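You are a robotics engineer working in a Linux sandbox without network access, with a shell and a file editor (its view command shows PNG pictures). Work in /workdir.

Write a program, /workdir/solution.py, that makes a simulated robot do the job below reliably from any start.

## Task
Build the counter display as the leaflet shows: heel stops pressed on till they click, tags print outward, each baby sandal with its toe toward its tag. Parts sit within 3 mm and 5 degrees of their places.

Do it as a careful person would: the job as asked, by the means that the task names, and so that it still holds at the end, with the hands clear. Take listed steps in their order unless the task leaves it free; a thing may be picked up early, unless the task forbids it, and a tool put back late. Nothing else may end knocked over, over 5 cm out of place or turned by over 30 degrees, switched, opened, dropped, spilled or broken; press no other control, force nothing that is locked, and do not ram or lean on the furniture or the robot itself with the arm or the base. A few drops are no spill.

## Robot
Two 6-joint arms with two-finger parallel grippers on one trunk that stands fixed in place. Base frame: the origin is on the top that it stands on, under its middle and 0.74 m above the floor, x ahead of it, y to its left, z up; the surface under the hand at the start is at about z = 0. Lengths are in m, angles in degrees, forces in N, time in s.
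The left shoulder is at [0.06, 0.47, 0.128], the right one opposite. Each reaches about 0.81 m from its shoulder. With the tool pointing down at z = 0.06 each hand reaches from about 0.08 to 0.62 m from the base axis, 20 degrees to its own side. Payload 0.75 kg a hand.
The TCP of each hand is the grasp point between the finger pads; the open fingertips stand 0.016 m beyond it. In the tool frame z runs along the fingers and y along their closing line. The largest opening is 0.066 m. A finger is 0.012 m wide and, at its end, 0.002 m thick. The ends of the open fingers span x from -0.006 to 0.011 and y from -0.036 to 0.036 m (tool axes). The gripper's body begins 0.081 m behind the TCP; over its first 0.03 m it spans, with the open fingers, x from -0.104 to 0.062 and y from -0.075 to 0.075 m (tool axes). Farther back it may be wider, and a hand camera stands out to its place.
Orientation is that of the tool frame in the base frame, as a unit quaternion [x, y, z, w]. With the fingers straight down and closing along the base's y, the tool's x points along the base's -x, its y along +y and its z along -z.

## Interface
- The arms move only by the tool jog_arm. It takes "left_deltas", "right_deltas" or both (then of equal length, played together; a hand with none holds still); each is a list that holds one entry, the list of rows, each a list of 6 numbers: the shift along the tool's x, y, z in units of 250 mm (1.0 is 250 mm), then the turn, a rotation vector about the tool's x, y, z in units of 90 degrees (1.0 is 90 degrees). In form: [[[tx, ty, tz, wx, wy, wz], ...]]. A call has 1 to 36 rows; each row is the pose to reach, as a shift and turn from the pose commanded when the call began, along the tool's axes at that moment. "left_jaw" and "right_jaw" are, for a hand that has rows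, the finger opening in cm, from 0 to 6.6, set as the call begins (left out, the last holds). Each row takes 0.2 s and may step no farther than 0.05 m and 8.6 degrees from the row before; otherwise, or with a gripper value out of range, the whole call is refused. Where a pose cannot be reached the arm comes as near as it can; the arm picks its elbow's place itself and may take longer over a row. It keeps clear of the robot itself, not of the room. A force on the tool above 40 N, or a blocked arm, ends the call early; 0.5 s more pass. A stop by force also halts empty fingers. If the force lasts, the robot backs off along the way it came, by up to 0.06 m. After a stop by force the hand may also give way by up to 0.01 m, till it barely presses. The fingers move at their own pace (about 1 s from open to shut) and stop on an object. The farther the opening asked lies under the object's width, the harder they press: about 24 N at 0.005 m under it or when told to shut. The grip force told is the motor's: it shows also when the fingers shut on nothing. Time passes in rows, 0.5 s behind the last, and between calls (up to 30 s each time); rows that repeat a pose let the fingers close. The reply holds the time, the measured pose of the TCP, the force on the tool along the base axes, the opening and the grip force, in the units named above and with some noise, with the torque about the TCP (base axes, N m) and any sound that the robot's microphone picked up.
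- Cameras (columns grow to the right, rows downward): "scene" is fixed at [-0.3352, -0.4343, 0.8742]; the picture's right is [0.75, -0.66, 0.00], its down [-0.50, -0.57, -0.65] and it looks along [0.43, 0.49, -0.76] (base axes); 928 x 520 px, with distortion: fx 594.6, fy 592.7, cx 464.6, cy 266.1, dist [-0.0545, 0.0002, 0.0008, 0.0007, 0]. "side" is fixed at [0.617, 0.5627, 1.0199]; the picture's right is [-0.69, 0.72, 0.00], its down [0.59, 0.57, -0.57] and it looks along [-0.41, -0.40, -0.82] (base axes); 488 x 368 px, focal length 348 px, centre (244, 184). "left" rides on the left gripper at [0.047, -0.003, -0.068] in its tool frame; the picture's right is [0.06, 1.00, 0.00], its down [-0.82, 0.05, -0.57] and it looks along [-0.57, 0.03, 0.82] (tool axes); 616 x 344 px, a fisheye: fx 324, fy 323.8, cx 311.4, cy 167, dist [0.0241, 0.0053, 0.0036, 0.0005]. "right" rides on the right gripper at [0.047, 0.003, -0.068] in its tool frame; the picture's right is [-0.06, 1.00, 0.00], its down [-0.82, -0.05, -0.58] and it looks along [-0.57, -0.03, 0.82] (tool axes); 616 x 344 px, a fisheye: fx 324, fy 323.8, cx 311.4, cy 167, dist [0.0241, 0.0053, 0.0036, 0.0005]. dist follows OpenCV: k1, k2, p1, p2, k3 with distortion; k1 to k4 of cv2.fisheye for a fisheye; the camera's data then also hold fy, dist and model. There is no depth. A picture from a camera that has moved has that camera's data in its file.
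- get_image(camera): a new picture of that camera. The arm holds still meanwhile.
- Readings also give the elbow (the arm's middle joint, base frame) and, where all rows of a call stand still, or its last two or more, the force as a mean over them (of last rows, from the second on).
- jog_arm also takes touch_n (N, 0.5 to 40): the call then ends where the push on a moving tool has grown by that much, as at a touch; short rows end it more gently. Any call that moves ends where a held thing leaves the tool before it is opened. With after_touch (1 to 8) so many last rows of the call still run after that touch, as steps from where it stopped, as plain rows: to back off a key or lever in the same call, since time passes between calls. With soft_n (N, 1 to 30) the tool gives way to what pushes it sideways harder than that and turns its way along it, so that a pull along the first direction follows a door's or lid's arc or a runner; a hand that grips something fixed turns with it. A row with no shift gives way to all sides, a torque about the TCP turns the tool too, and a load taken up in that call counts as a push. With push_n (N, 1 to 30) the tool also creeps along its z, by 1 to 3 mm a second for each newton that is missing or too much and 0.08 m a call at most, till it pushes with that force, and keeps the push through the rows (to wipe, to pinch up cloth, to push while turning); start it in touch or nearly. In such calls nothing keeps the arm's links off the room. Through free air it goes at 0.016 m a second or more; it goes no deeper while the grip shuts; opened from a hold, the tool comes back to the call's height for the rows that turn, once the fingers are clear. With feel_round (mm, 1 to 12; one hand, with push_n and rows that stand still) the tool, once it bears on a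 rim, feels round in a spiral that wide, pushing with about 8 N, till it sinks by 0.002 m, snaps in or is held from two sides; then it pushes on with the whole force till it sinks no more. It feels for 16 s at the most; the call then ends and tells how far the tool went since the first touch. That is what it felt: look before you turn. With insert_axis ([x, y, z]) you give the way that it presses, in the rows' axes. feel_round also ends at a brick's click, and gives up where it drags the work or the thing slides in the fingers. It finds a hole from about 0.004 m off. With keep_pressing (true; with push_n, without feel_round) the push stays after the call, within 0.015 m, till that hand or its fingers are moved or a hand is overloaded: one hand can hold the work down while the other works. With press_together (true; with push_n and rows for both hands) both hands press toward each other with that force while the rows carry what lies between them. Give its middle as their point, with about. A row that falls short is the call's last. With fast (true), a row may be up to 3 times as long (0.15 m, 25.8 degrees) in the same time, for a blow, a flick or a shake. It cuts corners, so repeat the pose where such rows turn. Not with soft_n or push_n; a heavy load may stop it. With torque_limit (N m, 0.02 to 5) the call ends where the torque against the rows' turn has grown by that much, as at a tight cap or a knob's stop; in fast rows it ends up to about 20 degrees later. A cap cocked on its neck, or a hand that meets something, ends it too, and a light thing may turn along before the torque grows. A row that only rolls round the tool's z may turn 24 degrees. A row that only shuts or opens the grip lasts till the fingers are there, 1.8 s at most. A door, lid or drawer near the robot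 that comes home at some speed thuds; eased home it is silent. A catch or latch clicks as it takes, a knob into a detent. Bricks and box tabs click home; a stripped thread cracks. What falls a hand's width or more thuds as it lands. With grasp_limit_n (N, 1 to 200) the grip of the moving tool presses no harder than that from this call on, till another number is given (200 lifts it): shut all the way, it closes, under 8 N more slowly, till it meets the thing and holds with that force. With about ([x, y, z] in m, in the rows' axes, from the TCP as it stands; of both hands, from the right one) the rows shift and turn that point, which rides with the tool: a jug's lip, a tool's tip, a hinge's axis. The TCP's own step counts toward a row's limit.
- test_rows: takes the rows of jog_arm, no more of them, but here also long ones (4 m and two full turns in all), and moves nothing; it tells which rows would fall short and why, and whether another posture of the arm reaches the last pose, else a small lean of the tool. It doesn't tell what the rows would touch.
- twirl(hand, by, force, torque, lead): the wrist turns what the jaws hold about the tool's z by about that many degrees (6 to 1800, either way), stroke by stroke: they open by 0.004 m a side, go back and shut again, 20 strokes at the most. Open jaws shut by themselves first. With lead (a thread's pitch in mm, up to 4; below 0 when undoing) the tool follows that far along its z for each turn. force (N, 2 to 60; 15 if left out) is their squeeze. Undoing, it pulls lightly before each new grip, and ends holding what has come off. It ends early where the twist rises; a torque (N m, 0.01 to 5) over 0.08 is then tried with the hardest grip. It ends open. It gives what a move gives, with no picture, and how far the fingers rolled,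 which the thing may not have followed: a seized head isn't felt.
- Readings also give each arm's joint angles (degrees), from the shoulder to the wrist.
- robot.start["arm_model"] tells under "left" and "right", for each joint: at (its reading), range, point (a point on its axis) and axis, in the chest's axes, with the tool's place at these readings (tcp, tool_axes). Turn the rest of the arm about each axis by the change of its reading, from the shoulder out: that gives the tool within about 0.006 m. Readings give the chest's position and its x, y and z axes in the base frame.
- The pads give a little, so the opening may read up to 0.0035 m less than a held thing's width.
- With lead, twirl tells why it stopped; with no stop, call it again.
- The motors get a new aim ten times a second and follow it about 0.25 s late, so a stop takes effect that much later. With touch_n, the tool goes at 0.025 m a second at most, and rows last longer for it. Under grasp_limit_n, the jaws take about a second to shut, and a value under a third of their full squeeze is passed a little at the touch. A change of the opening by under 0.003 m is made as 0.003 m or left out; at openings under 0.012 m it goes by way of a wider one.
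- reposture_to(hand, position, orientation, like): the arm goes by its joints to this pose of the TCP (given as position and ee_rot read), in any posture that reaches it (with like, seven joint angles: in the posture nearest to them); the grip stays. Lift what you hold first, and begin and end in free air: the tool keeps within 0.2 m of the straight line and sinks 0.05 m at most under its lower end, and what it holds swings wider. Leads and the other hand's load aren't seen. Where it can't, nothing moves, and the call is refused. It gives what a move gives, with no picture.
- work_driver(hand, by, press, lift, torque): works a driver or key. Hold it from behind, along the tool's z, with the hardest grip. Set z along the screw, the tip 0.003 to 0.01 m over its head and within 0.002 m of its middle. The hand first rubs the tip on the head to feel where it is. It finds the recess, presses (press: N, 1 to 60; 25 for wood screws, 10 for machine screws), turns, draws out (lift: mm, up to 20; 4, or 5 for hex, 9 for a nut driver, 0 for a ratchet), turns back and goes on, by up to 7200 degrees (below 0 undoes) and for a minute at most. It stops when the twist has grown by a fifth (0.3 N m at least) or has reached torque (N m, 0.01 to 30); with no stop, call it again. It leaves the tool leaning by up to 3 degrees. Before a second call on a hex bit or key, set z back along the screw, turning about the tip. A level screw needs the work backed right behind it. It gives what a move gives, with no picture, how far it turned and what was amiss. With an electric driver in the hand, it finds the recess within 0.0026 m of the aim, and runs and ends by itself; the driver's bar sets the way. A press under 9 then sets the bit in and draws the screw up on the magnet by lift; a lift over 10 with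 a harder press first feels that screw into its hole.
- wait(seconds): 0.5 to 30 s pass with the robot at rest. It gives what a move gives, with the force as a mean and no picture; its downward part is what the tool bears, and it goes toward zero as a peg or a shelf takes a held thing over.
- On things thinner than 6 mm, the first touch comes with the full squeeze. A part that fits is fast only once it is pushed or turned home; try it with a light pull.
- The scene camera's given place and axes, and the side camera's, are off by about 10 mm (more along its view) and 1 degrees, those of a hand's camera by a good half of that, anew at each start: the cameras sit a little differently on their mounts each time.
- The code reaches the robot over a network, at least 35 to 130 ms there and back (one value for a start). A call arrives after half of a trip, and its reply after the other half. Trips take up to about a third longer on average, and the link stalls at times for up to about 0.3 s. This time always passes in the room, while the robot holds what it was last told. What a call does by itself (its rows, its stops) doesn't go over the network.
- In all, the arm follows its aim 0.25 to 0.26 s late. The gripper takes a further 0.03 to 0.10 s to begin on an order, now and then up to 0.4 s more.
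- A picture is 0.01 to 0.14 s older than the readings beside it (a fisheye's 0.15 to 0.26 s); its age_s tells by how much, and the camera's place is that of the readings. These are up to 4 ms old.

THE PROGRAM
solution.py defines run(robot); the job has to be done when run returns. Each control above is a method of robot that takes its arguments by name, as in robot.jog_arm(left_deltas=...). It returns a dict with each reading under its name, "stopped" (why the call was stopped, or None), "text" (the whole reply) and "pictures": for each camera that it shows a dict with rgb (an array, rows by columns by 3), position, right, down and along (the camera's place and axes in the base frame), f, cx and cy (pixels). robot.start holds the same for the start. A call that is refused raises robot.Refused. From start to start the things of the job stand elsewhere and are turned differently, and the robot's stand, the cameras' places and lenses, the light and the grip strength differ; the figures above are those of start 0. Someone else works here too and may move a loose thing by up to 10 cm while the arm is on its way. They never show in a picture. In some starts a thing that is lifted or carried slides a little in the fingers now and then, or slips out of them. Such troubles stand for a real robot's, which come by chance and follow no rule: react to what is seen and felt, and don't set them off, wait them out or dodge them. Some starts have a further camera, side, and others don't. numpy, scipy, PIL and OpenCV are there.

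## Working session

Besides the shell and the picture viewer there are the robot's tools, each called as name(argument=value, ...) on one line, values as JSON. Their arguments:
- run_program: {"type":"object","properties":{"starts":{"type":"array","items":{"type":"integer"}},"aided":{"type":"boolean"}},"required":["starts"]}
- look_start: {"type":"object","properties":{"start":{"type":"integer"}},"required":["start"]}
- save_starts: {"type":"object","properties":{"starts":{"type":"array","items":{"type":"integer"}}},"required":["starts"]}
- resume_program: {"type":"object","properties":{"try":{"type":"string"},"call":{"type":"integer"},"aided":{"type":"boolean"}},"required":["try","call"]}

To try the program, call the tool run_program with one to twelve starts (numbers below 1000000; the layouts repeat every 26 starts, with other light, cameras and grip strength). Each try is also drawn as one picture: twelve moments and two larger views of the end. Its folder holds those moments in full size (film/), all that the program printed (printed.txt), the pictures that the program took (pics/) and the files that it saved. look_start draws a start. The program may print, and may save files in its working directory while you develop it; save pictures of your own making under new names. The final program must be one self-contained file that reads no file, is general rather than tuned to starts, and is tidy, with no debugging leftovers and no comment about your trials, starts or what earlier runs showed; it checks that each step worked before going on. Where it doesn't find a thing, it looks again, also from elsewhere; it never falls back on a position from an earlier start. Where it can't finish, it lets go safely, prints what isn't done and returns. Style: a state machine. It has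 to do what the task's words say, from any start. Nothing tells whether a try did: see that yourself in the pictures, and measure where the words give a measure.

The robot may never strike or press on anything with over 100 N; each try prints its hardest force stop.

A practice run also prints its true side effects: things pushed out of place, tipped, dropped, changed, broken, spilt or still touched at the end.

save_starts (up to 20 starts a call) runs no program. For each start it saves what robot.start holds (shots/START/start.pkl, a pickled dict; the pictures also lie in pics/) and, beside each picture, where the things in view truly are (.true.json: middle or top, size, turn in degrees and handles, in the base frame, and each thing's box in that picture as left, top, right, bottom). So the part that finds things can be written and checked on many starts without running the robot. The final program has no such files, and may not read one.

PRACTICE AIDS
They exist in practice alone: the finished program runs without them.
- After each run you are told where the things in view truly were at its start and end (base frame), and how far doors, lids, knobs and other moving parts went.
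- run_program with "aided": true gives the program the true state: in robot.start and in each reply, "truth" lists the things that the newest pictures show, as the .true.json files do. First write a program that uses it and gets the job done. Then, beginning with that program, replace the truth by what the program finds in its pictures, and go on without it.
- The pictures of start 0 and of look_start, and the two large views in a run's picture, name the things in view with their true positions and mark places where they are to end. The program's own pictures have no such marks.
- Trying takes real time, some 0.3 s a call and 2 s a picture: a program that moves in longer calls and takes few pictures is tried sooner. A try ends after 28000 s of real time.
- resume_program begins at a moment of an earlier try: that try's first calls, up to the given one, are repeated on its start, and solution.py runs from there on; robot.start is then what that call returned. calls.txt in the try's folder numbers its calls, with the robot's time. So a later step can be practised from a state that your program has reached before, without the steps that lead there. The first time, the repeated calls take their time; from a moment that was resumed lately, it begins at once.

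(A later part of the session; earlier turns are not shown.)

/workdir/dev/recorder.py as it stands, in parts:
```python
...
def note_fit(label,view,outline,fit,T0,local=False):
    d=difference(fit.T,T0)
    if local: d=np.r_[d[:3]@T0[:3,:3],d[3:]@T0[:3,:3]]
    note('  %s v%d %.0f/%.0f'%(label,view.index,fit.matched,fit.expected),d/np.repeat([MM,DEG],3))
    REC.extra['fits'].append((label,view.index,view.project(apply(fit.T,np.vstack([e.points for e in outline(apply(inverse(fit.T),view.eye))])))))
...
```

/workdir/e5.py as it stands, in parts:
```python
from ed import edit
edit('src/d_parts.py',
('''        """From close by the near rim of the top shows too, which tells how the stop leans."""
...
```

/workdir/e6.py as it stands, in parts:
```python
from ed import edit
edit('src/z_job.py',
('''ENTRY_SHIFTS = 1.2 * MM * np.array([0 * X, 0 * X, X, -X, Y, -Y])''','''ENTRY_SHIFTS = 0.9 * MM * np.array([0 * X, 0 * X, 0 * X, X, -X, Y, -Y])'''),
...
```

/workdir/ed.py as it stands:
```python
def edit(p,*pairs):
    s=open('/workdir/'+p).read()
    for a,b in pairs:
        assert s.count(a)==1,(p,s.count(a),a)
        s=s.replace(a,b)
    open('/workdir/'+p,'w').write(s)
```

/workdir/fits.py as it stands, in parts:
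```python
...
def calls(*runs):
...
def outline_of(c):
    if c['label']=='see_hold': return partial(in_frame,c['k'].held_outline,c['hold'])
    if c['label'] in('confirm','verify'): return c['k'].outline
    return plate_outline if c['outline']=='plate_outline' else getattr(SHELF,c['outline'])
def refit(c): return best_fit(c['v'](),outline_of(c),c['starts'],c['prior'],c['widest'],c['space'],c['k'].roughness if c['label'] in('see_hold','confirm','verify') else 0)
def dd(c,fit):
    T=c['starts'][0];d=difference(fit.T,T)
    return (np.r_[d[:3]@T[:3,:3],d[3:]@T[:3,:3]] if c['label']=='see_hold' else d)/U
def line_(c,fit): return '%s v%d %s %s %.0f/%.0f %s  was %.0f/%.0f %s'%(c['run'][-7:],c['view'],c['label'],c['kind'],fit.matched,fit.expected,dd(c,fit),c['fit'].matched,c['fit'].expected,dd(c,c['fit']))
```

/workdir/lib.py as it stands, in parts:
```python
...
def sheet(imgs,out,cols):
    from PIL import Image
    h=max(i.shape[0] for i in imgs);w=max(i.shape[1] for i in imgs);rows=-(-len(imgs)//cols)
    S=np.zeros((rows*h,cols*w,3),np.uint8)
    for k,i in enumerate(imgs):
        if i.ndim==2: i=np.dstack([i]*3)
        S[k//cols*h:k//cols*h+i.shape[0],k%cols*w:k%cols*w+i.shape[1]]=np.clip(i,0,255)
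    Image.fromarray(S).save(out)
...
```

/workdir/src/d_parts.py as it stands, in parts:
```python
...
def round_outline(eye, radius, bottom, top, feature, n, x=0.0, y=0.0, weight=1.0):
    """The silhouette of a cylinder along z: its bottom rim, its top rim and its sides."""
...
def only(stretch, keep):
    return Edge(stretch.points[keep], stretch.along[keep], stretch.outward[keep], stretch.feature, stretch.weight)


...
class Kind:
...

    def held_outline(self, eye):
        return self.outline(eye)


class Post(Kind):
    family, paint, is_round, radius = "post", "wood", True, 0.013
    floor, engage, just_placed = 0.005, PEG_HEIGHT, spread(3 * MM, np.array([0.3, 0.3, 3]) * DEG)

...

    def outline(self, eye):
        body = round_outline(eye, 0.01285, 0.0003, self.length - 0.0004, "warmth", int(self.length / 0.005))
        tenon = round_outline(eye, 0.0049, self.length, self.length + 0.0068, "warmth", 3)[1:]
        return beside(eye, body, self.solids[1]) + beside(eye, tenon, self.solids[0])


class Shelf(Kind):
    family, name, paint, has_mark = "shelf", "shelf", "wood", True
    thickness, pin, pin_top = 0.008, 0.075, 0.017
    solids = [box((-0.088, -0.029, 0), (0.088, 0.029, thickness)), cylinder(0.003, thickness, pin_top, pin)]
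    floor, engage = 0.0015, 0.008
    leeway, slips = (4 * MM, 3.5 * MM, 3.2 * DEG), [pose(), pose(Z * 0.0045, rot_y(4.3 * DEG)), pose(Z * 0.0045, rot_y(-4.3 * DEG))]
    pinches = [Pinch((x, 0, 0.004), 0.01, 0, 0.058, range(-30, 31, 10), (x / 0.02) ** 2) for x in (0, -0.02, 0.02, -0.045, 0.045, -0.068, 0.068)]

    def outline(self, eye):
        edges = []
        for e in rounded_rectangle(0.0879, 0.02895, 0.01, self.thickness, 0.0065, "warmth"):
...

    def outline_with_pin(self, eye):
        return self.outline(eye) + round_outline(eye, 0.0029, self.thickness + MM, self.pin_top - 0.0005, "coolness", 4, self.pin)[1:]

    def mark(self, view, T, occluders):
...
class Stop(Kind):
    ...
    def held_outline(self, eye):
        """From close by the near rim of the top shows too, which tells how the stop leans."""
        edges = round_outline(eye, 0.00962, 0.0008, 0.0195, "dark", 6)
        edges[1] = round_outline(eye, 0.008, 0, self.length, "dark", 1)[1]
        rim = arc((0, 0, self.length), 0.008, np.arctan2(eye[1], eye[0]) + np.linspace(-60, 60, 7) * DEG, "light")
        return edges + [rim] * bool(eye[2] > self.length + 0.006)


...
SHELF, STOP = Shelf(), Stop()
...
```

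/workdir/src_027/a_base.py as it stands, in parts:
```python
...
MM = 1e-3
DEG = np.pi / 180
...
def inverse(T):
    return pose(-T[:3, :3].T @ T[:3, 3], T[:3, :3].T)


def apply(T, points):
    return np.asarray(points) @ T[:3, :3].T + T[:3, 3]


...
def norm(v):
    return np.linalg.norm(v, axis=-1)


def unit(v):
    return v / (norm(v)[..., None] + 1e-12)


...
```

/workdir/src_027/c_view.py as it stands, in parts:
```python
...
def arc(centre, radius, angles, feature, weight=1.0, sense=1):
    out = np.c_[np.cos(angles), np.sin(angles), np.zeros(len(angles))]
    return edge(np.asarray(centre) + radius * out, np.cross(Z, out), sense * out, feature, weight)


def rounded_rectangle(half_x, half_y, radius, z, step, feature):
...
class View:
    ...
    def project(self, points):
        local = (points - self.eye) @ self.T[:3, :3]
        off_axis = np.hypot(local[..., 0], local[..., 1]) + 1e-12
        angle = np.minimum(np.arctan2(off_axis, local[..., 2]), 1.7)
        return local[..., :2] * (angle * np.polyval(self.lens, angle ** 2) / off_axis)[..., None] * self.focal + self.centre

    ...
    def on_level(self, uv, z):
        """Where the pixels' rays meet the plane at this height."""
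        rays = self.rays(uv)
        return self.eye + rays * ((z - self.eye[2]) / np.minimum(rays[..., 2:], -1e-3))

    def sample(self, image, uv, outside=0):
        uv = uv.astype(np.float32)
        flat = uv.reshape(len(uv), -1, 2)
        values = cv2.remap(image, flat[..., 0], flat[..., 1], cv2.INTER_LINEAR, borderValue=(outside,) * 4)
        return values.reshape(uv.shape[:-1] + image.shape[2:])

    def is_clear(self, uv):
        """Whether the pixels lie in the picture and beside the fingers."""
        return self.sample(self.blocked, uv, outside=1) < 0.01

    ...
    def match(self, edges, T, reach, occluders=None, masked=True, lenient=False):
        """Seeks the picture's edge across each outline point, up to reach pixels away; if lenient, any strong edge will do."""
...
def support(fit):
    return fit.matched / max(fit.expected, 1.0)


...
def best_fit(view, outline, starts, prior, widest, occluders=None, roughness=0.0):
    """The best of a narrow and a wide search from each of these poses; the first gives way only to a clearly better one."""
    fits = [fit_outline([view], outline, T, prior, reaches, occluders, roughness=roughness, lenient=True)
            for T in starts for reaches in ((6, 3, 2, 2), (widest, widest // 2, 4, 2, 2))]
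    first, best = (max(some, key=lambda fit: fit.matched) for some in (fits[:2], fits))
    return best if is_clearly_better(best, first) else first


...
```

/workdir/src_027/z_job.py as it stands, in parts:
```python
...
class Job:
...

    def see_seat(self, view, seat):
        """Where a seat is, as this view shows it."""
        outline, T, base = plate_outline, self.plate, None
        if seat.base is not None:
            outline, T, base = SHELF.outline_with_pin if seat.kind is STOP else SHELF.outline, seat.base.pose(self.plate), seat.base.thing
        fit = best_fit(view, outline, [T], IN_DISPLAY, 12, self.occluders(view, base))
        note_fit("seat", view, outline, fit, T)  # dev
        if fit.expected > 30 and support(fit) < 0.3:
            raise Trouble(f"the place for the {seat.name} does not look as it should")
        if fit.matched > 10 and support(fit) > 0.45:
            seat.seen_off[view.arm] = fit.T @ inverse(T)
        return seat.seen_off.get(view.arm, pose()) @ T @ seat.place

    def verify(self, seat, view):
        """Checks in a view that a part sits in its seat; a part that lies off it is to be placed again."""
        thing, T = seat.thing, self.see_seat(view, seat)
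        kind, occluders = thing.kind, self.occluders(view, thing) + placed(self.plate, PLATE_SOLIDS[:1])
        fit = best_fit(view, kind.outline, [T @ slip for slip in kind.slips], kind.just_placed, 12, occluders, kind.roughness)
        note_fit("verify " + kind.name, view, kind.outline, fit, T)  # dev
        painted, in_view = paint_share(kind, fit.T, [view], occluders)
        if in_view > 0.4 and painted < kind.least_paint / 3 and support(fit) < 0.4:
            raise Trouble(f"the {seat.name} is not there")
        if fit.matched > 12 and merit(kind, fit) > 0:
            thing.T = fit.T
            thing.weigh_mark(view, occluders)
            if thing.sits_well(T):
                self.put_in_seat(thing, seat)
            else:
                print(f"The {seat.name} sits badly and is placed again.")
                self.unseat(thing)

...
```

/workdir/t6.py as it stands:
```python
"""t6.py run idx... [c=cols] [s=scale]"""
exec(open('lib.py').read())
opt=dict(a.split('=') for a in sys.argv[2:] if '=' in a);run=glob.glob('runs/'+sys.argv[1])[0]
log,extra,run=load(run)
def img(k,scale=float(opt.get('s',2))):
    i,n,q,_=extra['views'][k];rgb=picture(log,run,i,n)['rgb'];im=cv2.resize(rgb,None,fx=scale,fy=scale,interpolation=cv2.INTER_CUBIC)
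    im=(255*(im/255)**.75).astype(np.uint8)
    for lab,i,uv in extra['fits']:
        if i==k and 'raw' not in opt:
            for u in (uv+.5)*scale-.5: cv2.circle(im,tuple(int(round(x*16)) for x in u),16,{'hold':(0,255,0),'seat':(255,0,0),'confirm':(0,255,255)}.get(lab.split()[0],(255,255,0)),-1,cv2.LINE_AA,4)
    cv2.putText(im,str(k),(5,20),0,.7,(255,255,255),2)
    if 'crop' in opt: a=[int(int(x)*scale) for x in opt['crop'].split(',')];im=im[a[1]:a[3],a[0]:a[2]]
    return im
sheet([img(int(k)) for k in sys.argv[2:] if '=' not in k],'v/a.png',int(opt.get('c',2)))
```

View /workdir/v/a.png

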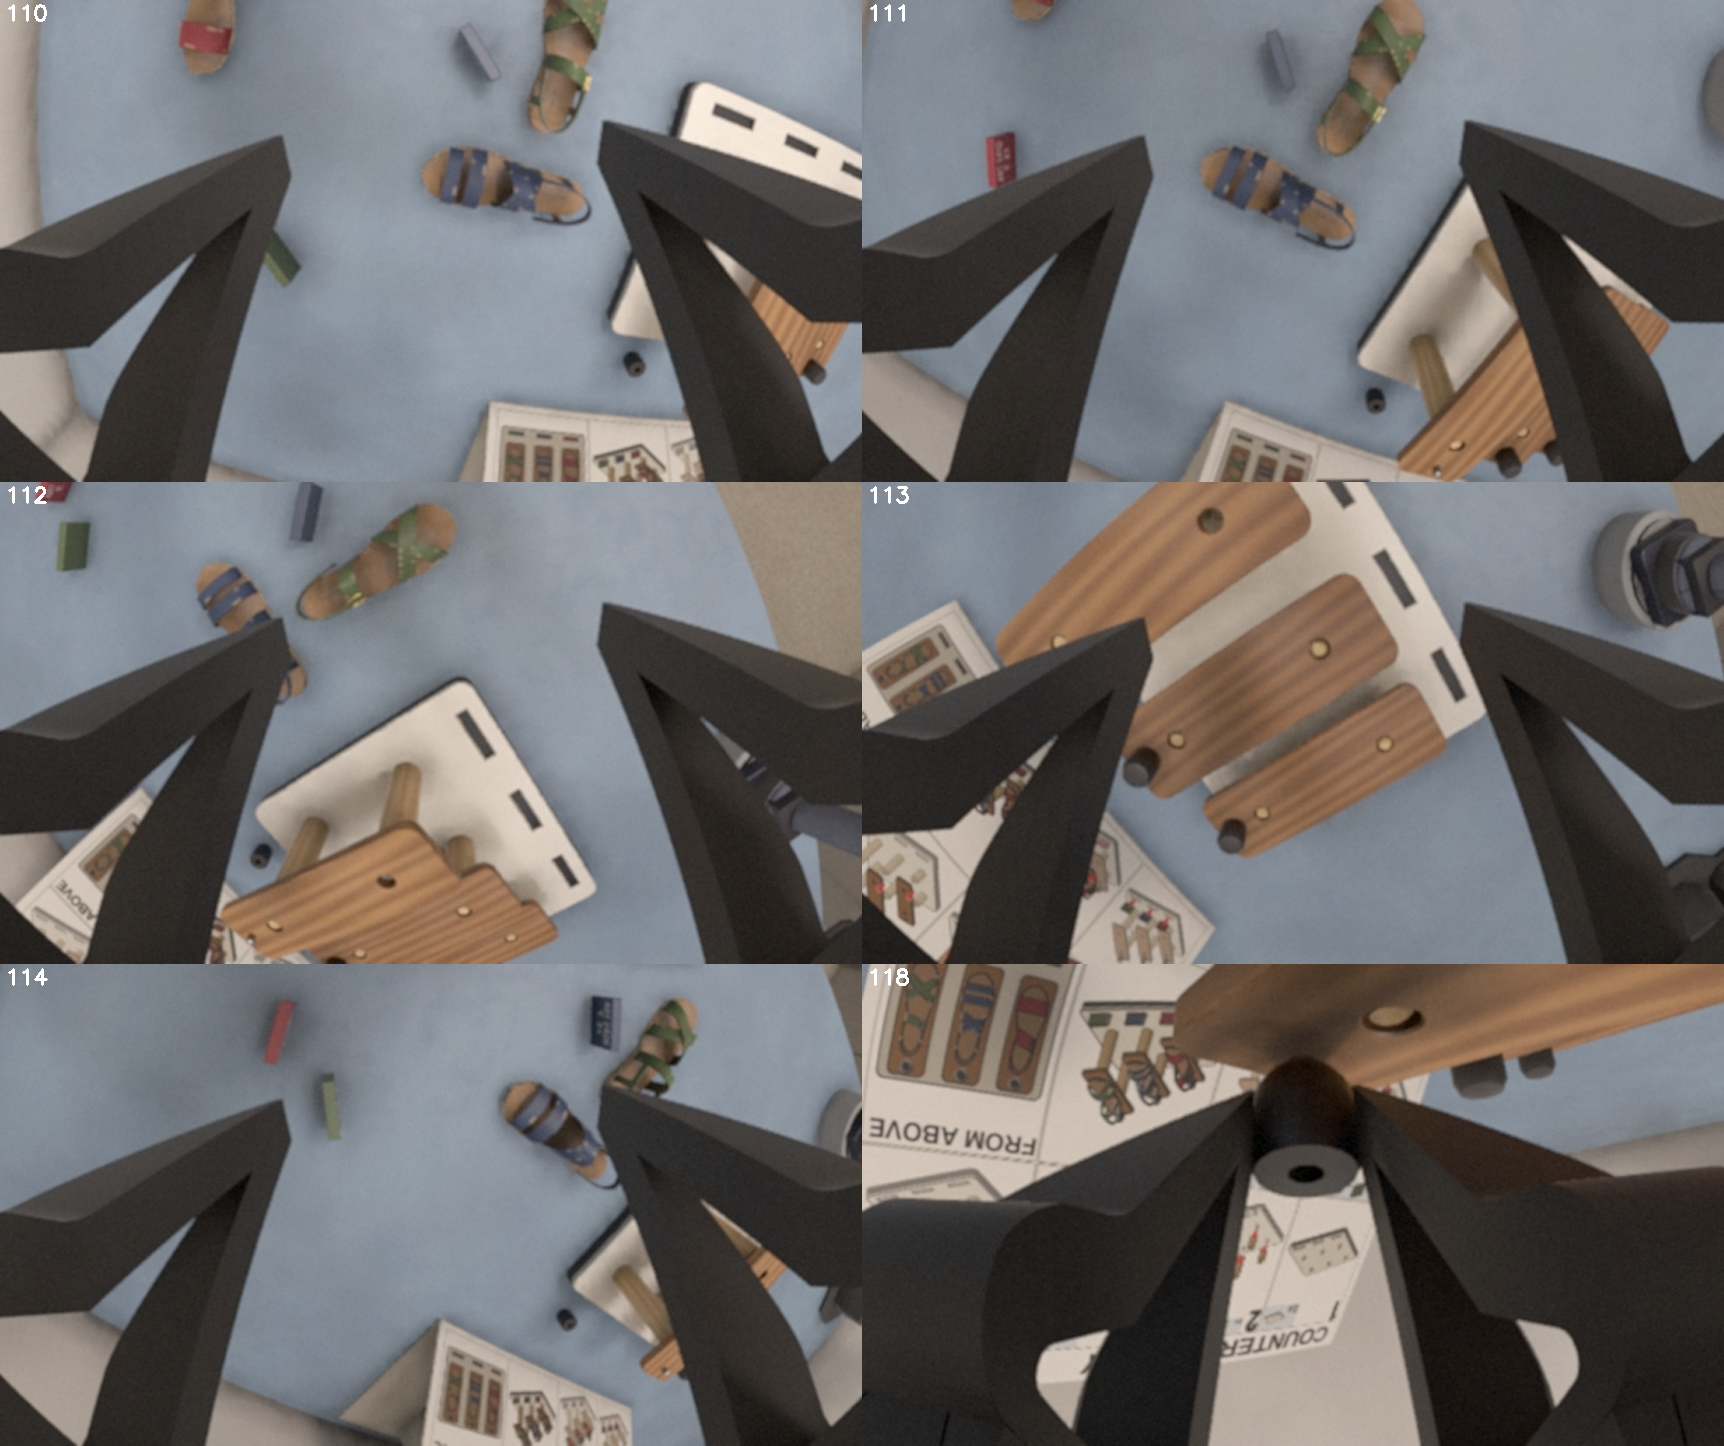

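```bash
cd /workdir && cat > t50.py <<'EOF'
exec(open('fits.py').read())
cs=[c for c in calls('025*','026*','027*') if c['label']=='see_seat' and c['outline']=='outline_with_pin']
print(len(cs))
ims=[];prof=[]
for c in cs:
    v=c['v']();T=c['fit'].T
    ctr=apply(T,(0.05,0,0.008));d=norm(ctr-v.eye)
    g=np.arange(-12,12.01,.2)*MM
    P=np.stack(np.meshgrid(g,g,[0.],indexing='ij'),-1)[:,:,0]
    out=[]
    for cen in ((0.05,0,0.008),(0.075,0,0.017)):
        uv=v.project(apply(T,(P+cen).reshape(-1,3))).reshape(len(g),len(g),2)
        im=v.sample(v.rgb,uv);im=(255*(im/255)**.7).astype(np.uint8).copy()
        for r in ((5.3,) if cen[0]<.06 else (2.9,)):
            for a in np.arange(0,360,30)*DEG: cv2.circle(im,(int(60+r*5*np.cos(a)+.5),int(60+r*5*np.sin(a)+.5)),0,(255,0,0),-1)
        out.append(im)
    im=np.hstack(out);cv2.putText(im,'%s v%d'%(c['run'][-3:],c['view']),(2,12),0,.4,(255,255,255),1)
    ims.append(im)
sheet(ims[:84],'v/a.png',7)
EOF
python3 t50.py
```

```text
158
```

View /workdir/v/a.png

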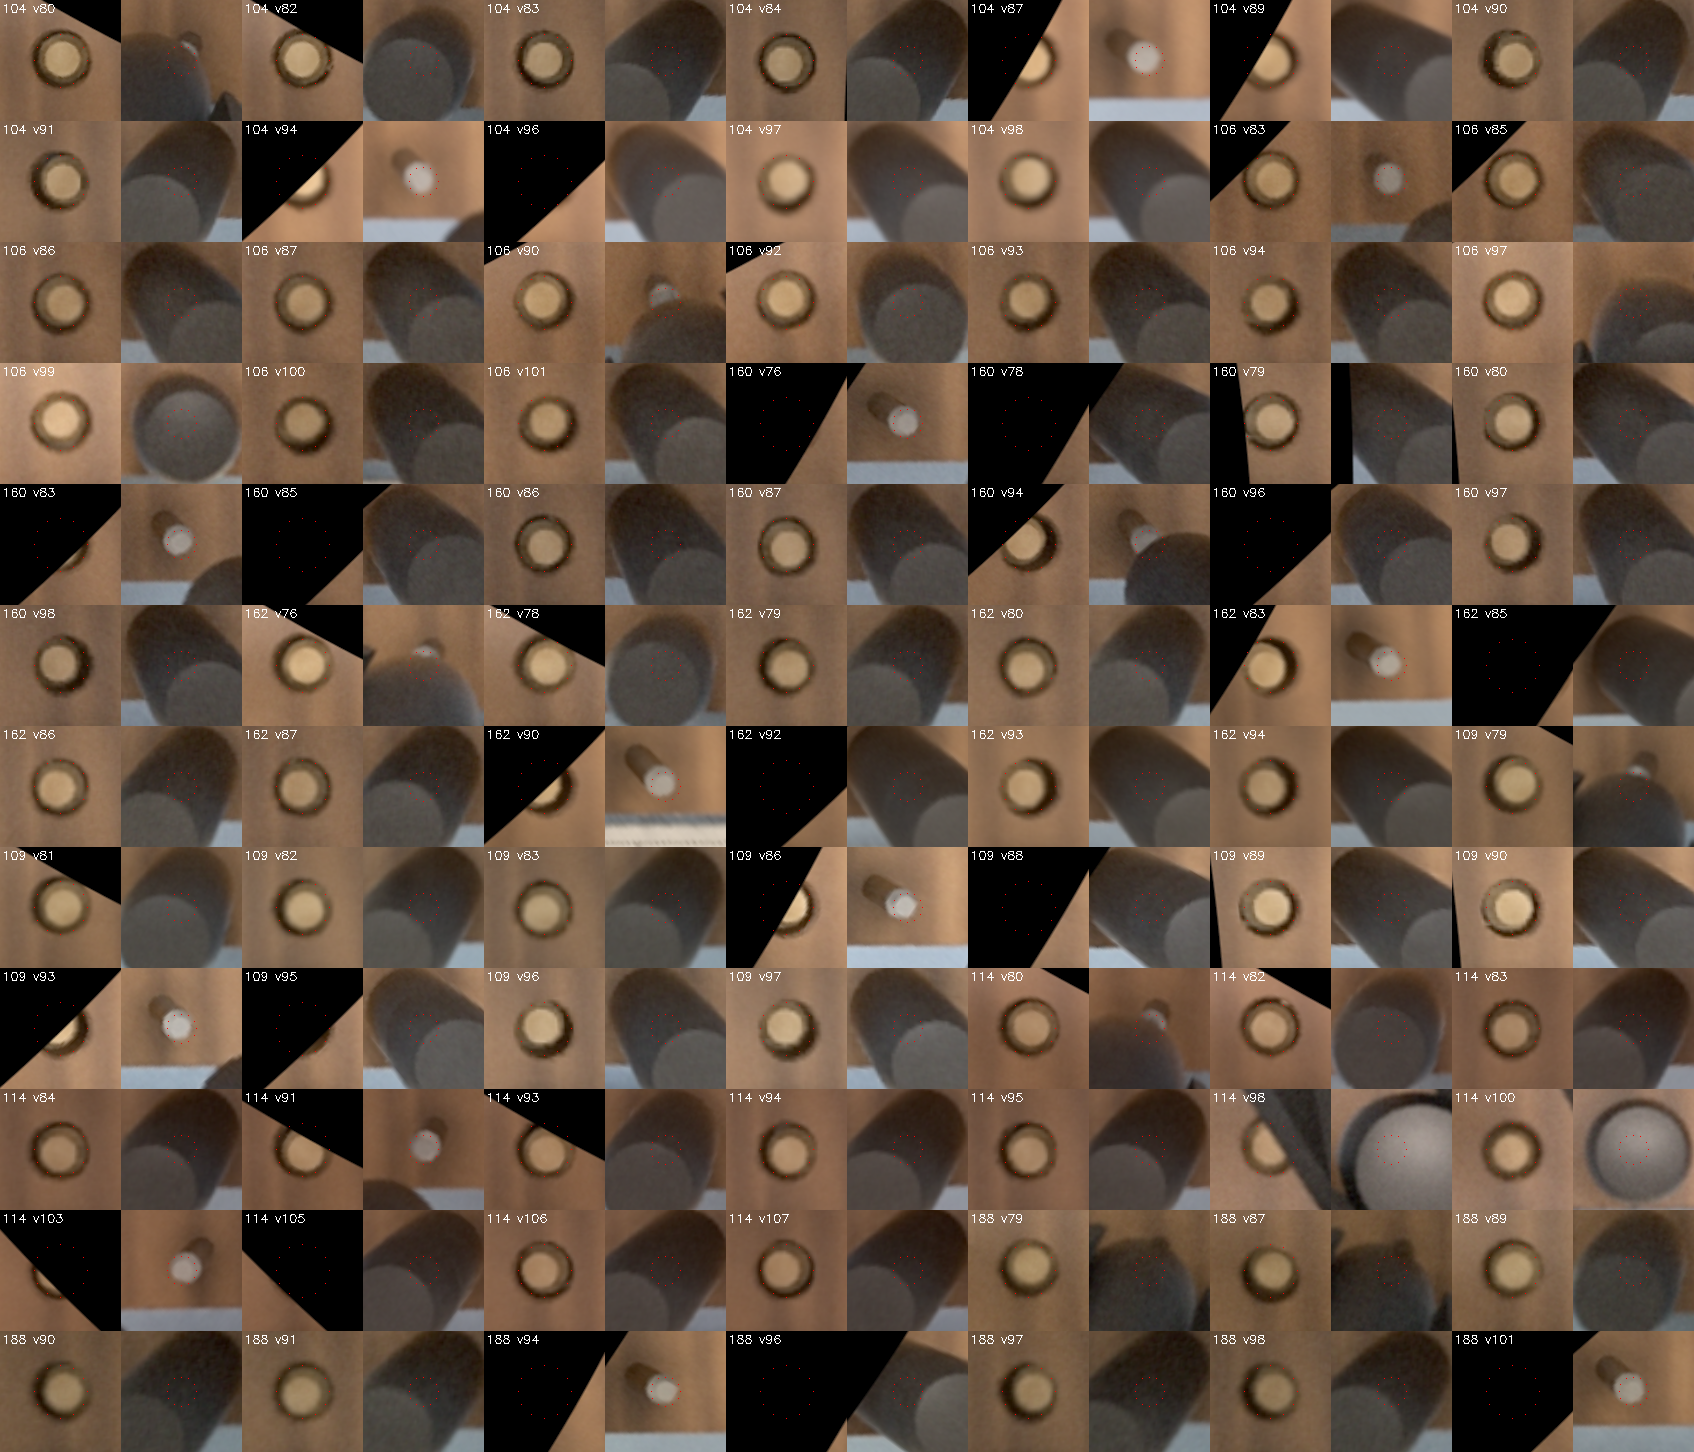

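```bash
cd /workdir && cat > t51.py <<'EOF'
exec(open('fits.py').read())
cs=[c for c in calls('024*','025*','026*','027*') if c['label']=='see_seat' and c['outline']=='outline_with_pin']
def mk(R=5.75,h=16,r=2.8,w=1.0):
    def f(eye):
        rings=[arc((x,0,0.008),R*MM,np.arange(0,360,20)*DEG,'light',w,sense=-1) for x in(-.05,.05)]
        return SHELF.outline(eye)[:-4]+rings+[arc((0.075,0,h*MM),r*MM,np.arange(0,360,30)*DEG,'coolness')]
    return f
def circle(v,T,cen,r,feat,sense):
    e=arc(cen,r,np.arange(0,360,15)*DEG,feat,sense=sense)
    m=v.match([e],T,3,c['space'])
    if len(m.points)<17: return None
    P=apply(inverse(T),v.on_level(m.found,apply(T,cen)[2]))[:,:2]-np.array(cen[:2])
    w=np.ones(len(P))
    for _ in range(5):
        A=np.c_[2*P,np.ones(len(P))];s=np.linalg.lstsq(A*w[:,None],(P**2).sum(1)*w,rcond=None)[0];rad=np.sqrt(s[2]+s[0]**2+s[1]**2)
        w=1/(1+((norm(P-s[:2])-rad)/.0002)**2)
    return s[:2]/MM,rad/MM
rs=[];ps=[]
for c in cs:
    v=c['v']();fit=best_fit(v,mk(),c['starts'],c['prior'],c['widest'],c['space']);T=fit.T
    a=circle(v,T,(0.05,0,0.008),.00575,'light',-1);b=circle(v,T,(0.075,0,0.016),.0028,'coolness',1)
    if a: rs.append([*a[0],a[1],norm(apply(T,(0.05,0,0))-v.eye)/MM])
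    if b:
        ray=unit(apply(T,(0.075,0,.016))-v.eye)@T[:3,:3];sl=ray[:2]/ray[2]
        ps.append([*b[0],b[1],-(b[0]@sl)/(sl@sl),fit.matched/fit.expected])
rs=np.array(rs);ps=np.array(ps)
np.set_printoptions(precision=2)
print(len(rs),np.median(rs,0),rs.std(0));print(len(ps),np.median(ps,0),ps.std(0))
EOF
python3 t51.py
```

```text
122 [ -0.00   0.03   5.92 138.22] [ 0.08  0.11  0.09  7.77]
26 [-0.15 -0.09  2.97 -0.22  0.94] [ 0.07  0.12  0.05  0.10  0.11]
```

```bash
cd /workdir && cat > t52.py <<'EOF'
exec(open('fits.py').read())
al=calls('025*','026*','027*')
cs=[c for c in al if c['label'] in('confirm','see_hold') and c['kind']=='shelf']
ims=[]
for c in cs[::2]:
    v=c['v']();T=c['fit'].T@(c['hold'] if c['label']=='see_hold' else np.eye(4))
    g=np.arange(-12,12.01,.2)*MM
    P=np.stack(np.meshgrid(g,g,[0.],indexing='ij'),-1)[:,:,0]
    for x in(.05,-.05):
        cen=(x,0,.008)
        if not v.is_clear(v.project(apply(T,[cen]))).all(): continue
        uv=v.project(apply(T,(P+cen).reshape(-1,3))).reshape(len(g),len(g),2)
        im=v.sample(v.rgb,uv);im=(255*(im/255)**.7).astype(np.uint8).copy()
        for a in np.arange(0,360,30)*DEG: cv2.circle(im,(int(60+5.3*5*np.cos(a)+.5),int(60+5.3*5*np.sin(a)+.5)),1,(255,0,0),-1)
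        cv2.putText(im,'%s v%d %s'%(c['run'][-3:],c['view'],c['label'][0]),(2,12),0,.4,(255,255,255),1)
        ims.append(im)
sheet(ims[:72],'v/a.png',12)
EOF
python3 t52.py
```

```text
(no output)
```

View /workdir/v/a.png

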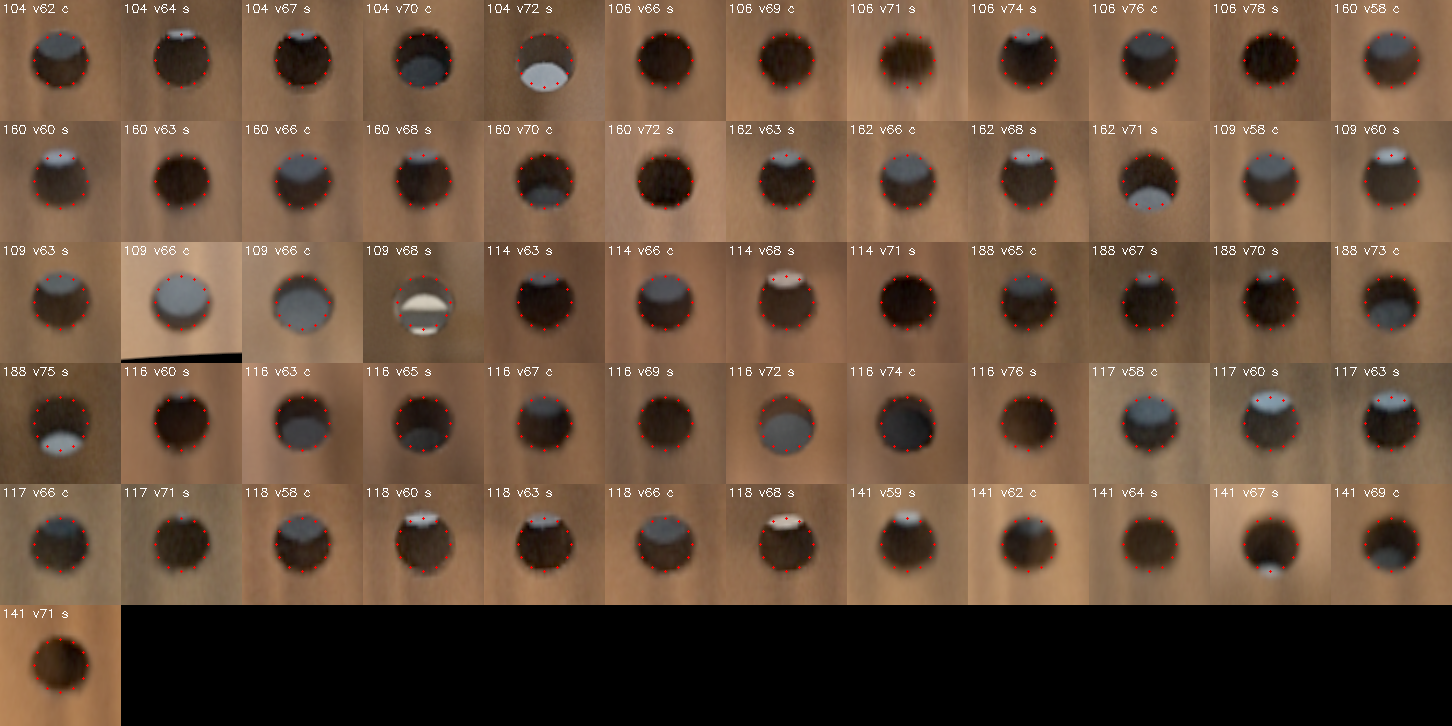

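```bash
cd /workdir && cp -r src src_027 2>/dev/null; python3 - <<'EOF'
from ed import edit
edit('src/d_parts.py',
('''    def held_outline(self, eye):
        return self.outline(eye)

''','''    def held_outline(self, eye):
        return self.outline(eye)

    def seated_outline(self, eye):
        return self.outline(eye)

'''),
('thickness, pin, pin_top = 0.008, 0.075, 0.017','thickness, pin, pin_top = 0.008, 0.075, 0.016'),
('''    def outline(self, eye):
        edges = []
        for e in rounded_rectangle(0.0879, 0.02895, 0.01, self.thickness, 0.0065, "warmth"):
            facing = (unit(eye - e.points) * e.outward).sum(1) > 0.2
            edges += [only(e, ~facing), only(e, facing)._replace(feature="light")]
        for x in (-0.05, 0.05):
            rim = arc((x, 0, self.thickness), 0.0053, np.arange(0, 360, 30) * DEG, "light", sense=-1)
''','''    def border(self, eye):
        edges = []
        for e in rounded_rectangle(0.0879, 0.02895, 0.01, self.thickness, 0.0065, "warmth"):
            facing = (unit(eye - e.points) * e.outward).sum(1) > 0.2
            edges += [only(e, ~facing), only(e, facing)._replace(feature="light")]
        return edges

    def outline(self, eye):
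        edges = self.border(eye)
        for x in self.holes:
            rim = arc((x, 0, self.thickness), 0.0058, np.arange(0, 360, 30) * DEG, "light", sense=-1)
'''),
('''    def outline_with_pin(self, eye):
        return self.outline(eye) + round_outline(eye, 0.0029, self.thickness + MM, self.pin_top - 0.0005, "coolness", 4, self.pin)[1:]
''','''    def seated_outline(self, eye):
        """On its posts the shelf shows a dark ring round each tenon; the pin's top is grey."""
        around = np.arange(0, 360, 24) * DEG
        rings = [arc((x, 0, self.thickness), 0.0059, around, "light", sense=-1) for x in self.holes]
        return self.border(eye) + rings + [arc((self.pin, 0, self.pin_top), 0.003, around, "coolness", 0.7)]
'''),
('thickness, pin, pin_top = 0.008, 0.075, 0.016','thickness, holes, pin, pin_top = 0.008, (-0.05, 0.05), 0.075, 0.016'))
edit('src/z_job.py',
('SHELF.outline_with_pin if seat.kind is STOP else SHELF.outline, seat.base','SHELF.seated_outline, seat.base'),
('''fit = best_fit(view, kind.outline, [T @ slip''','''fit = best_fit(view, kind.seated_outline, [T @ slip'''),
('''note_fit("verify " + kind.name, view, kind.outline''','''note_fit("verify " + kind.name, view, kind.seated_outline'''))
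edit('fits.py',("    if c['label'] in('confirm','verify'): return c['k'].outline\n","    if c['label']=='confirm': return c['k'].outline\n    if c['label']=='verify': return c['k'].seated_outline\n"),
("getattr(SHELF,c['outline'])","SHELF.seated_outline"))
EOF
cat > t53.py <<'EOF'
exec(open('fits.py').read())
al=calls('025*','026*','027*')
for name,cs in (('seat',[c for c in al if c['label']=='see_seat' and c['outline']!='plate_outline']),('verify',[c for c in al if c['label']=='verify' and c['kind']=='shelf']),('hold',[c for c in al if c['label']=='see_hold' and c['kind']=='shelf']),('confirm',[c for c in al if c['label']=='confirm' and c['kind']=='shelf'])):
    R=[]
    for c in cs:
        f=refit(c);d=dd(c,f)-dd(c,c['fit']);R.append([support(f),support(c['fit']),*abs(d[:3])])
        if (norm(d[:3])>1.2 or support(f)<.6) and not(c['run'].endswith('116') and c['view']>110): print(line_(c,f))
    R=np.array(R);np.set_printoptions(precision=2);print('==',name,len(R),R.mean(0));np.set_printoptions(precision=1)
EOF
python3 t53.py
```

```text
tart104 v89 see_seat heel stop 14/25 [ 0.1  0.7  0.7  0.0 -0.0  0.0]  was 10/24 [-0.0  1.1  1.0 -0.0 -0.0  0.0]
tart104 v129 see_seat red sandal 0/0 [ 0.0  0.0  0.0  0.0  0.0  0.0]  was 0/0 [ 0.0  0.0  0.0  0.0  0.0  0.0]
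tart104 v133 see_seat red sandal 0/0 [ 0.0  0.0  0.0  0.0  0.0  0.0]  was 0/0 [ 0.0  0.0  0.0  0.0  0.0  0.0]
tart104 v137 see_seat red sandal 0/0 [ 0.0  0.0  0.0  0.0  0.0  0.0]  was 0/0 [ 0.0  0.0  0.0  0.0  0.0  0.0]
tart104 v141 see_seat red sandal 0/0 [ 0.0  0.0  0.0  0.0  0.0  0.0]  was 0/0 [ 0.0  0.0  0.0  0.0  0.0  0.0]
tart104 v145 see_seat red sandal 0/0 [ 0.0  0.0  0.0  0.0  0.0  0.0]  was 0/0 [ 0.0  0.0  0.0  0.0  0.0  0.0]
tart104 v146 see_seat red sandal 0/0 [ 0.0  0.0  0.0  0.0  0.0  0.0]  was 0/0 [ 0.0  0.0  0.0  0.0  0.0  0.0]
tart104 v154 see_seat blue sandal 0/0 [ 0.0  0.0  0.0  0.0  0.0  0.0]  was 0/0 [ 0.0  0.0  0.0  0.0  0.0  0.0]
tart104 v155 see_seat blue sandal 0/0 [ 0.0  0.0  0.0  0.0  0.0  0.0]  was 0/0 [ 0.0  0.0  0.0  0.0  0.0  0.0]
tart104 v159 see_seat blue sandal 0/0 [ 0.0  0.0  0.0  0.0  0.0  0.0]  was 0/0 [ 0.0  0.0  0.0  0.0  0.0  0.0]
tart104 v163 see_seat green sandal 0/0 [ 0.0  0.0  0.0  0.0  0.0  0.0]  was 0/0 [ 0.0  0.0  0.0  0.0  0.0  0.0]
tart106 v101 see_seat heel stop 48/67 [ 0.4  0.1  0.1  0.0 -0.0  0.2]  was 39/54 [ 0.1 -0.9  0.7  0.0 -0.0  0.4]
tart106 v138 see_seat red sandal 0/0 [ 0.0  0.0  0.0  0.0  0.0  0.0]  was 0/0 [ 0.0  0.0  0.0  0.0  0.0  0.0]
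tart106 v142 see_seat blue sandal 0/0 [ 0.0  0.0  0.0  0.0  0.0  0.0]  was 0/0 [ 0.0  0.0  0.0  0.0  0.0  0.0]
tart106 v146 see_seat green sandal 0/0 [ 0.0  0.0  0.0  0.0  0.0  0.0]  was 0/0 [ 0.0  0.0  0.0  0.0  0.0  0.0]
tart160 v141 see_seat red sandal 0/0 [ 0.0  0.0  0.0  0.0  0.0  0.0]  was 0/0 [ 0.0  0.0  0.0  0.0  0.0  0.0]
tart160 v142 see_seat red sandal 0/0 [ 0.0  0.0  0.0  0.0  0.0  0.0]  was 0/0 [ 0.0  0.0  0.0  0.0  0.0  0.0]
tart160 v146 see_seat blue sandal 0/0 [ 0.0  0.0  0.0  0.0  0.0  0.0]  was 0/0 [ 0.0  0.0  0.0  0.0  0.0  0.0]
tart162 v85 see_seat heel stop 0/9 [ 0.0  0.0  0.0  0.0 -0.0  0.0]  was 0/9 [ 0.0  0.0  0.0  0.0 -0.0  0.0]
tart162 v120 see_seat red sandal 0/0 [ 0.0  0.0  0.0  0.0  0.0  0.0]  was 0/0 [ 0.0  0.0  0.0  0.0  0.0  0.0]
tart162 v124 see_seat green sandal 0/0 [ 0.0  0.0  0.0  0.0  0.0  0.0]  was 0/0 [ 0.0  0.0  0.0  0.0  0.0  0.0]
tart162 v125 see_seat green sandal 0/0 [ 0.0  0.0  0.0  0.0  0.0  0.0]  was 0/0 [ 0.0  0.0  0.0  0.0  0.0  0.0]
tart109 v86 see_seat heel stop 34/36 [ 0.2 -0.5  0.9  0.1  0.0 -0.2]  was 31/36 [ 0.8  0.4  0.1  0.0  0.0 -0.2]
tart109 v97 see_seat heel stop 52/70 [ 0.7  0.2  0.5  0.0 -0.0  0.6]  was 41/58 [ 0.2 -0.7  1.5  0.0 -0.0  0.8]
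tart109 v123 see_seat red sandal 0/0 [ 0.0  0.0  0.0  0.0  0.0  0.0]  was 0/0 [ 0.0  0.0  0.0  0.0  0.0  0.0]
tart109 v135 see_seat green sandal 0/0 [ 0.0  0.0  0.0  0.0  0.0  0.0]  was 0/0 [ 0.0  0.0  0.0  0.0  0.0  0.0]
tart109 v139 see_seat green sandal 0/0 [ 0.0  0.0  0.0  0.0  0.0  0.0]  was 0/0 [ 0.0  0.0  0.0  0.0  0.0  0.0]
tart109 v140 see_seat green sandal 0/0 [ 0.0  0.0  0.0  0.0  0.0  0.0]  was 0/0 [ 0.0  0.0  0.0  0.0  0.0  0.0]
tart114 v135 see_seat red sandal 0/0 [ 0.0  0.0  0.0  0.0  0.0  0.0]  was 0/0 [ 0.0  0.0  0.0  0.0  0.0  0.0]
tart114 v143 see_seat blue sandal 0/0 [ 0.0  0.0  0.0  0.0  0.0  0.0]  was 0/0 [ 0.0  0.0  0.0  0.0  0.0  0.0]
tart114 v151 see_seat green sandal 0/0 [ 0.0  0.0  0.0  0.0  0.0  0.0]  was 0/0 [ 0.0  0.0  0.0  0.0  0.0  0.0]
tart188 v96 see_seat heel stop 5/9 [ 0.8  0.6  0.6  0.0  0.0 -0.0]  was 5/9 [ 0.8  0.6  0.6  0.0  0.0 -0.0]
tart188 v128 see_seat red sandal 0/0 [ 0.0  0.0  0.0  0.0  0.0  0.0]  was 0/0 [ 0.0  0.0  0.0  0.0  0.0  0.0]
tart188 v136 see_seat blue sandal 0/0 [ 0.0  0.0  0.0  0.0  0.0  0.0]  was 0/0 [ 0.0  0.0  0.0  0.0  0.0  0.0]
tart188 v140 see_seat green sandal 0/0 [ 0.0  0.0  0.0  0.0  0.0  0.0]  was 0/0 [ 0.0  0.0  0.0  0.0  0.0  0.0]
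tart116 v103 see_seat heel stop 27/28 [ 3.8  2.9  0.7 -0.0  0.0  0.1]  was 14/20 [ 2.1  2.8  1.0  0.0 -0.0  0.0]
tart116 v107 see_seat heel stop 9/25 [-0.0  1.8 -0.2 -0.0  0.0  0.3]  was 9/24 [-0.0  1.8 -0.2 -0.0  0.0  0.3]
tart116 v109 see_seat heel stop 24/44 [ 2.4  2.2  1.5  0.0  0.0  0.8]  was 28/36 [ 4.7  2.3  1.6 -0.0  0.0  1.0]
tart117 v118 see_seat red sandal 0/0 [ 0.0  0.0  0.0  0.0  0.0  0.0]  was 0/0 [ 0.0  0.0  0.0  0.0  0.0  0.0]
tart117 v126 see_seat blue sandal 0/0 [ 0.0  0.0  0.0  0.0  0.0  0.0]  was 0/0 [ 0.0  0.0  0.0  0.0  0.0  0.0]
tart117 v130 see_seat green sandal 0/0 [ 0.0  0.0  0.0  0.0  0.0  0.0]  was 0/0 [ 0.0  0.0  0.0  0.0  0.0  0.0]
tart117 v134 see_seat green sandal 0/0 [ 0.0  0.0  0.0  0.0  0.0  0.0]  was 0/0 [ 0.0  0.0  0.0  0.0  0.0  0.0]
tart117 v138 see_seat green sandal 0/0 [ 0.0  0.0  0.0  0.0  0.0  0.0]  was 0/0 [ 0.0  0.0  0.0  0.0  0.0  0.0]
tart118 v79 see_seat heel stop 38/40 [-0.7 -0.1  0.7  0.0 -0.0 -0.0]  was 34/42 [-0.1  0.9  0.0  0.0  0.0 -0.1]
tart118 v81 see_seat heel stop 4/9 [ 0.3  0.7  0.5  0.0 -0.0  0.1]  was 4/9 [ 0.3  0.7  0.5  0.0 -0.0  0.1]
tart118 v117 see_seat red sandal 0/0 [ 0.0  0.0  0.0  0.0  0.0  0.0]  was 0/0 [ 0.0  0.0  0.0  0.0  0.0  0.0]
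tart118 v125 see_seat blue sandal 0/0 [ 0.0  0.0  0.0  0.0  0.0  0.0]  was 0/0 [ 0.0  0.0  0.0  0.0  0.0  0.0]
tart118 v129 see_seat green sandal 0/0 [ 0.0  0.0  0.0  0.0  0.0  0.0]  was 0/0 [ 0.0  0.0  0.0  0.0  0.0  0.0]
tart141 v80 see_seat heel stop 57/65 [-0.3  0.5  0.2 -0.0 -0.0  0.2]  was 46/52 [-0.8  1.2 -0.6 -0.1 -0.0  0.2]
tart141 v93 see_seat heel stop 56/67 [-0.1  0.7  0.5  0.0 -0.0 -0.1]  was 38/55 [-1.0 -0.7  2.0  0.1 -0.0  0.1]
tart141 v94 see_seat heel stop 62/69 [ 0.1  0.1  0.4  0.0 -0.1  0.5]  was 42/57 [ 0.1 -1.5  2.1  0.1 -0.1  0.8]
tart141 v122 see_seat red sandal 0/0 [ 0.0  0.0  0.0  0.0  0.0  0.0]  was 0/0 [ 0.0  0.0  0.0  0.0  0.0  0.0]
tart141 v134 see_seat blue sandal 0/0 [ 0.0  0.0  0.0  0.0  0.0  0.0]  was 0/0 [ 0.0  0.0  0.0  0.0  0.0  0.0]
tart141 v138 see_seat green sandal 0/0 [ 0.0  0.0  0.0  0.0  0.0  0.0]  was 0/0 [ 0.0  0.0  0.0  0.0  0.0  0.0]
== seat 237 [ 0.69  0.64  0.25  0.21  0.24]
tart104 v98 verify shelf 50/50 [-0.4 -0.1  0.1 -0.1 -0.3  0.2]  was 28/37 [ 0.4 -0.5  1.0  0.2  1.7  1.3]
tart106 v94 verify shelf 62/67 [ 0.6  0.6  0.2  0.4 -0.3  0.7]  was 44/54 [ 1.0  0.4  1.5  0.3  1.1  0.9]
tart106 v101 verify shelf 49/67 [ 0.3  0.1 -0.0  0.1 -0.4  0.1]  was 42/54 [ 0.6 -0.7  0.8  1.7  0.8  0.5]
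tart109 v83 verify shelf 57/68 [-1.1  0.6  0.5 -0.3  0.2  0.2]  was 38/56 [-0.8  1.0  1.6 -0.3  1.4 -0.3]
tart116 v92 verify shelf 53/53 [-0.7 -0.2  0.5  0.2  0.2  0.2]  was 36/42 [-0.3 -0.3  1.8  0.2  1.5  0.3]
tart117 v84 verify shelf 61/69 [-0.8 -0.3  0.2 -0.3  0.1  0.5]  was 42/56 [-0.6  0.2  1.6 -0.3  1.3  0.1]
== verify 65 [ 0.94  0.88  0.52  0.12  0.34]
== hold 76 [ 0.96  0.93  0.40  0.02  0.08]
== confirm 44 [ 0.99  0.96  0.11  0.06  0.06]
```

```bash
cd /workdir && python3 t6.py 027_start117 118 119 126 127 130 131 c=2 s=1.3
```

```text
(no output)
```

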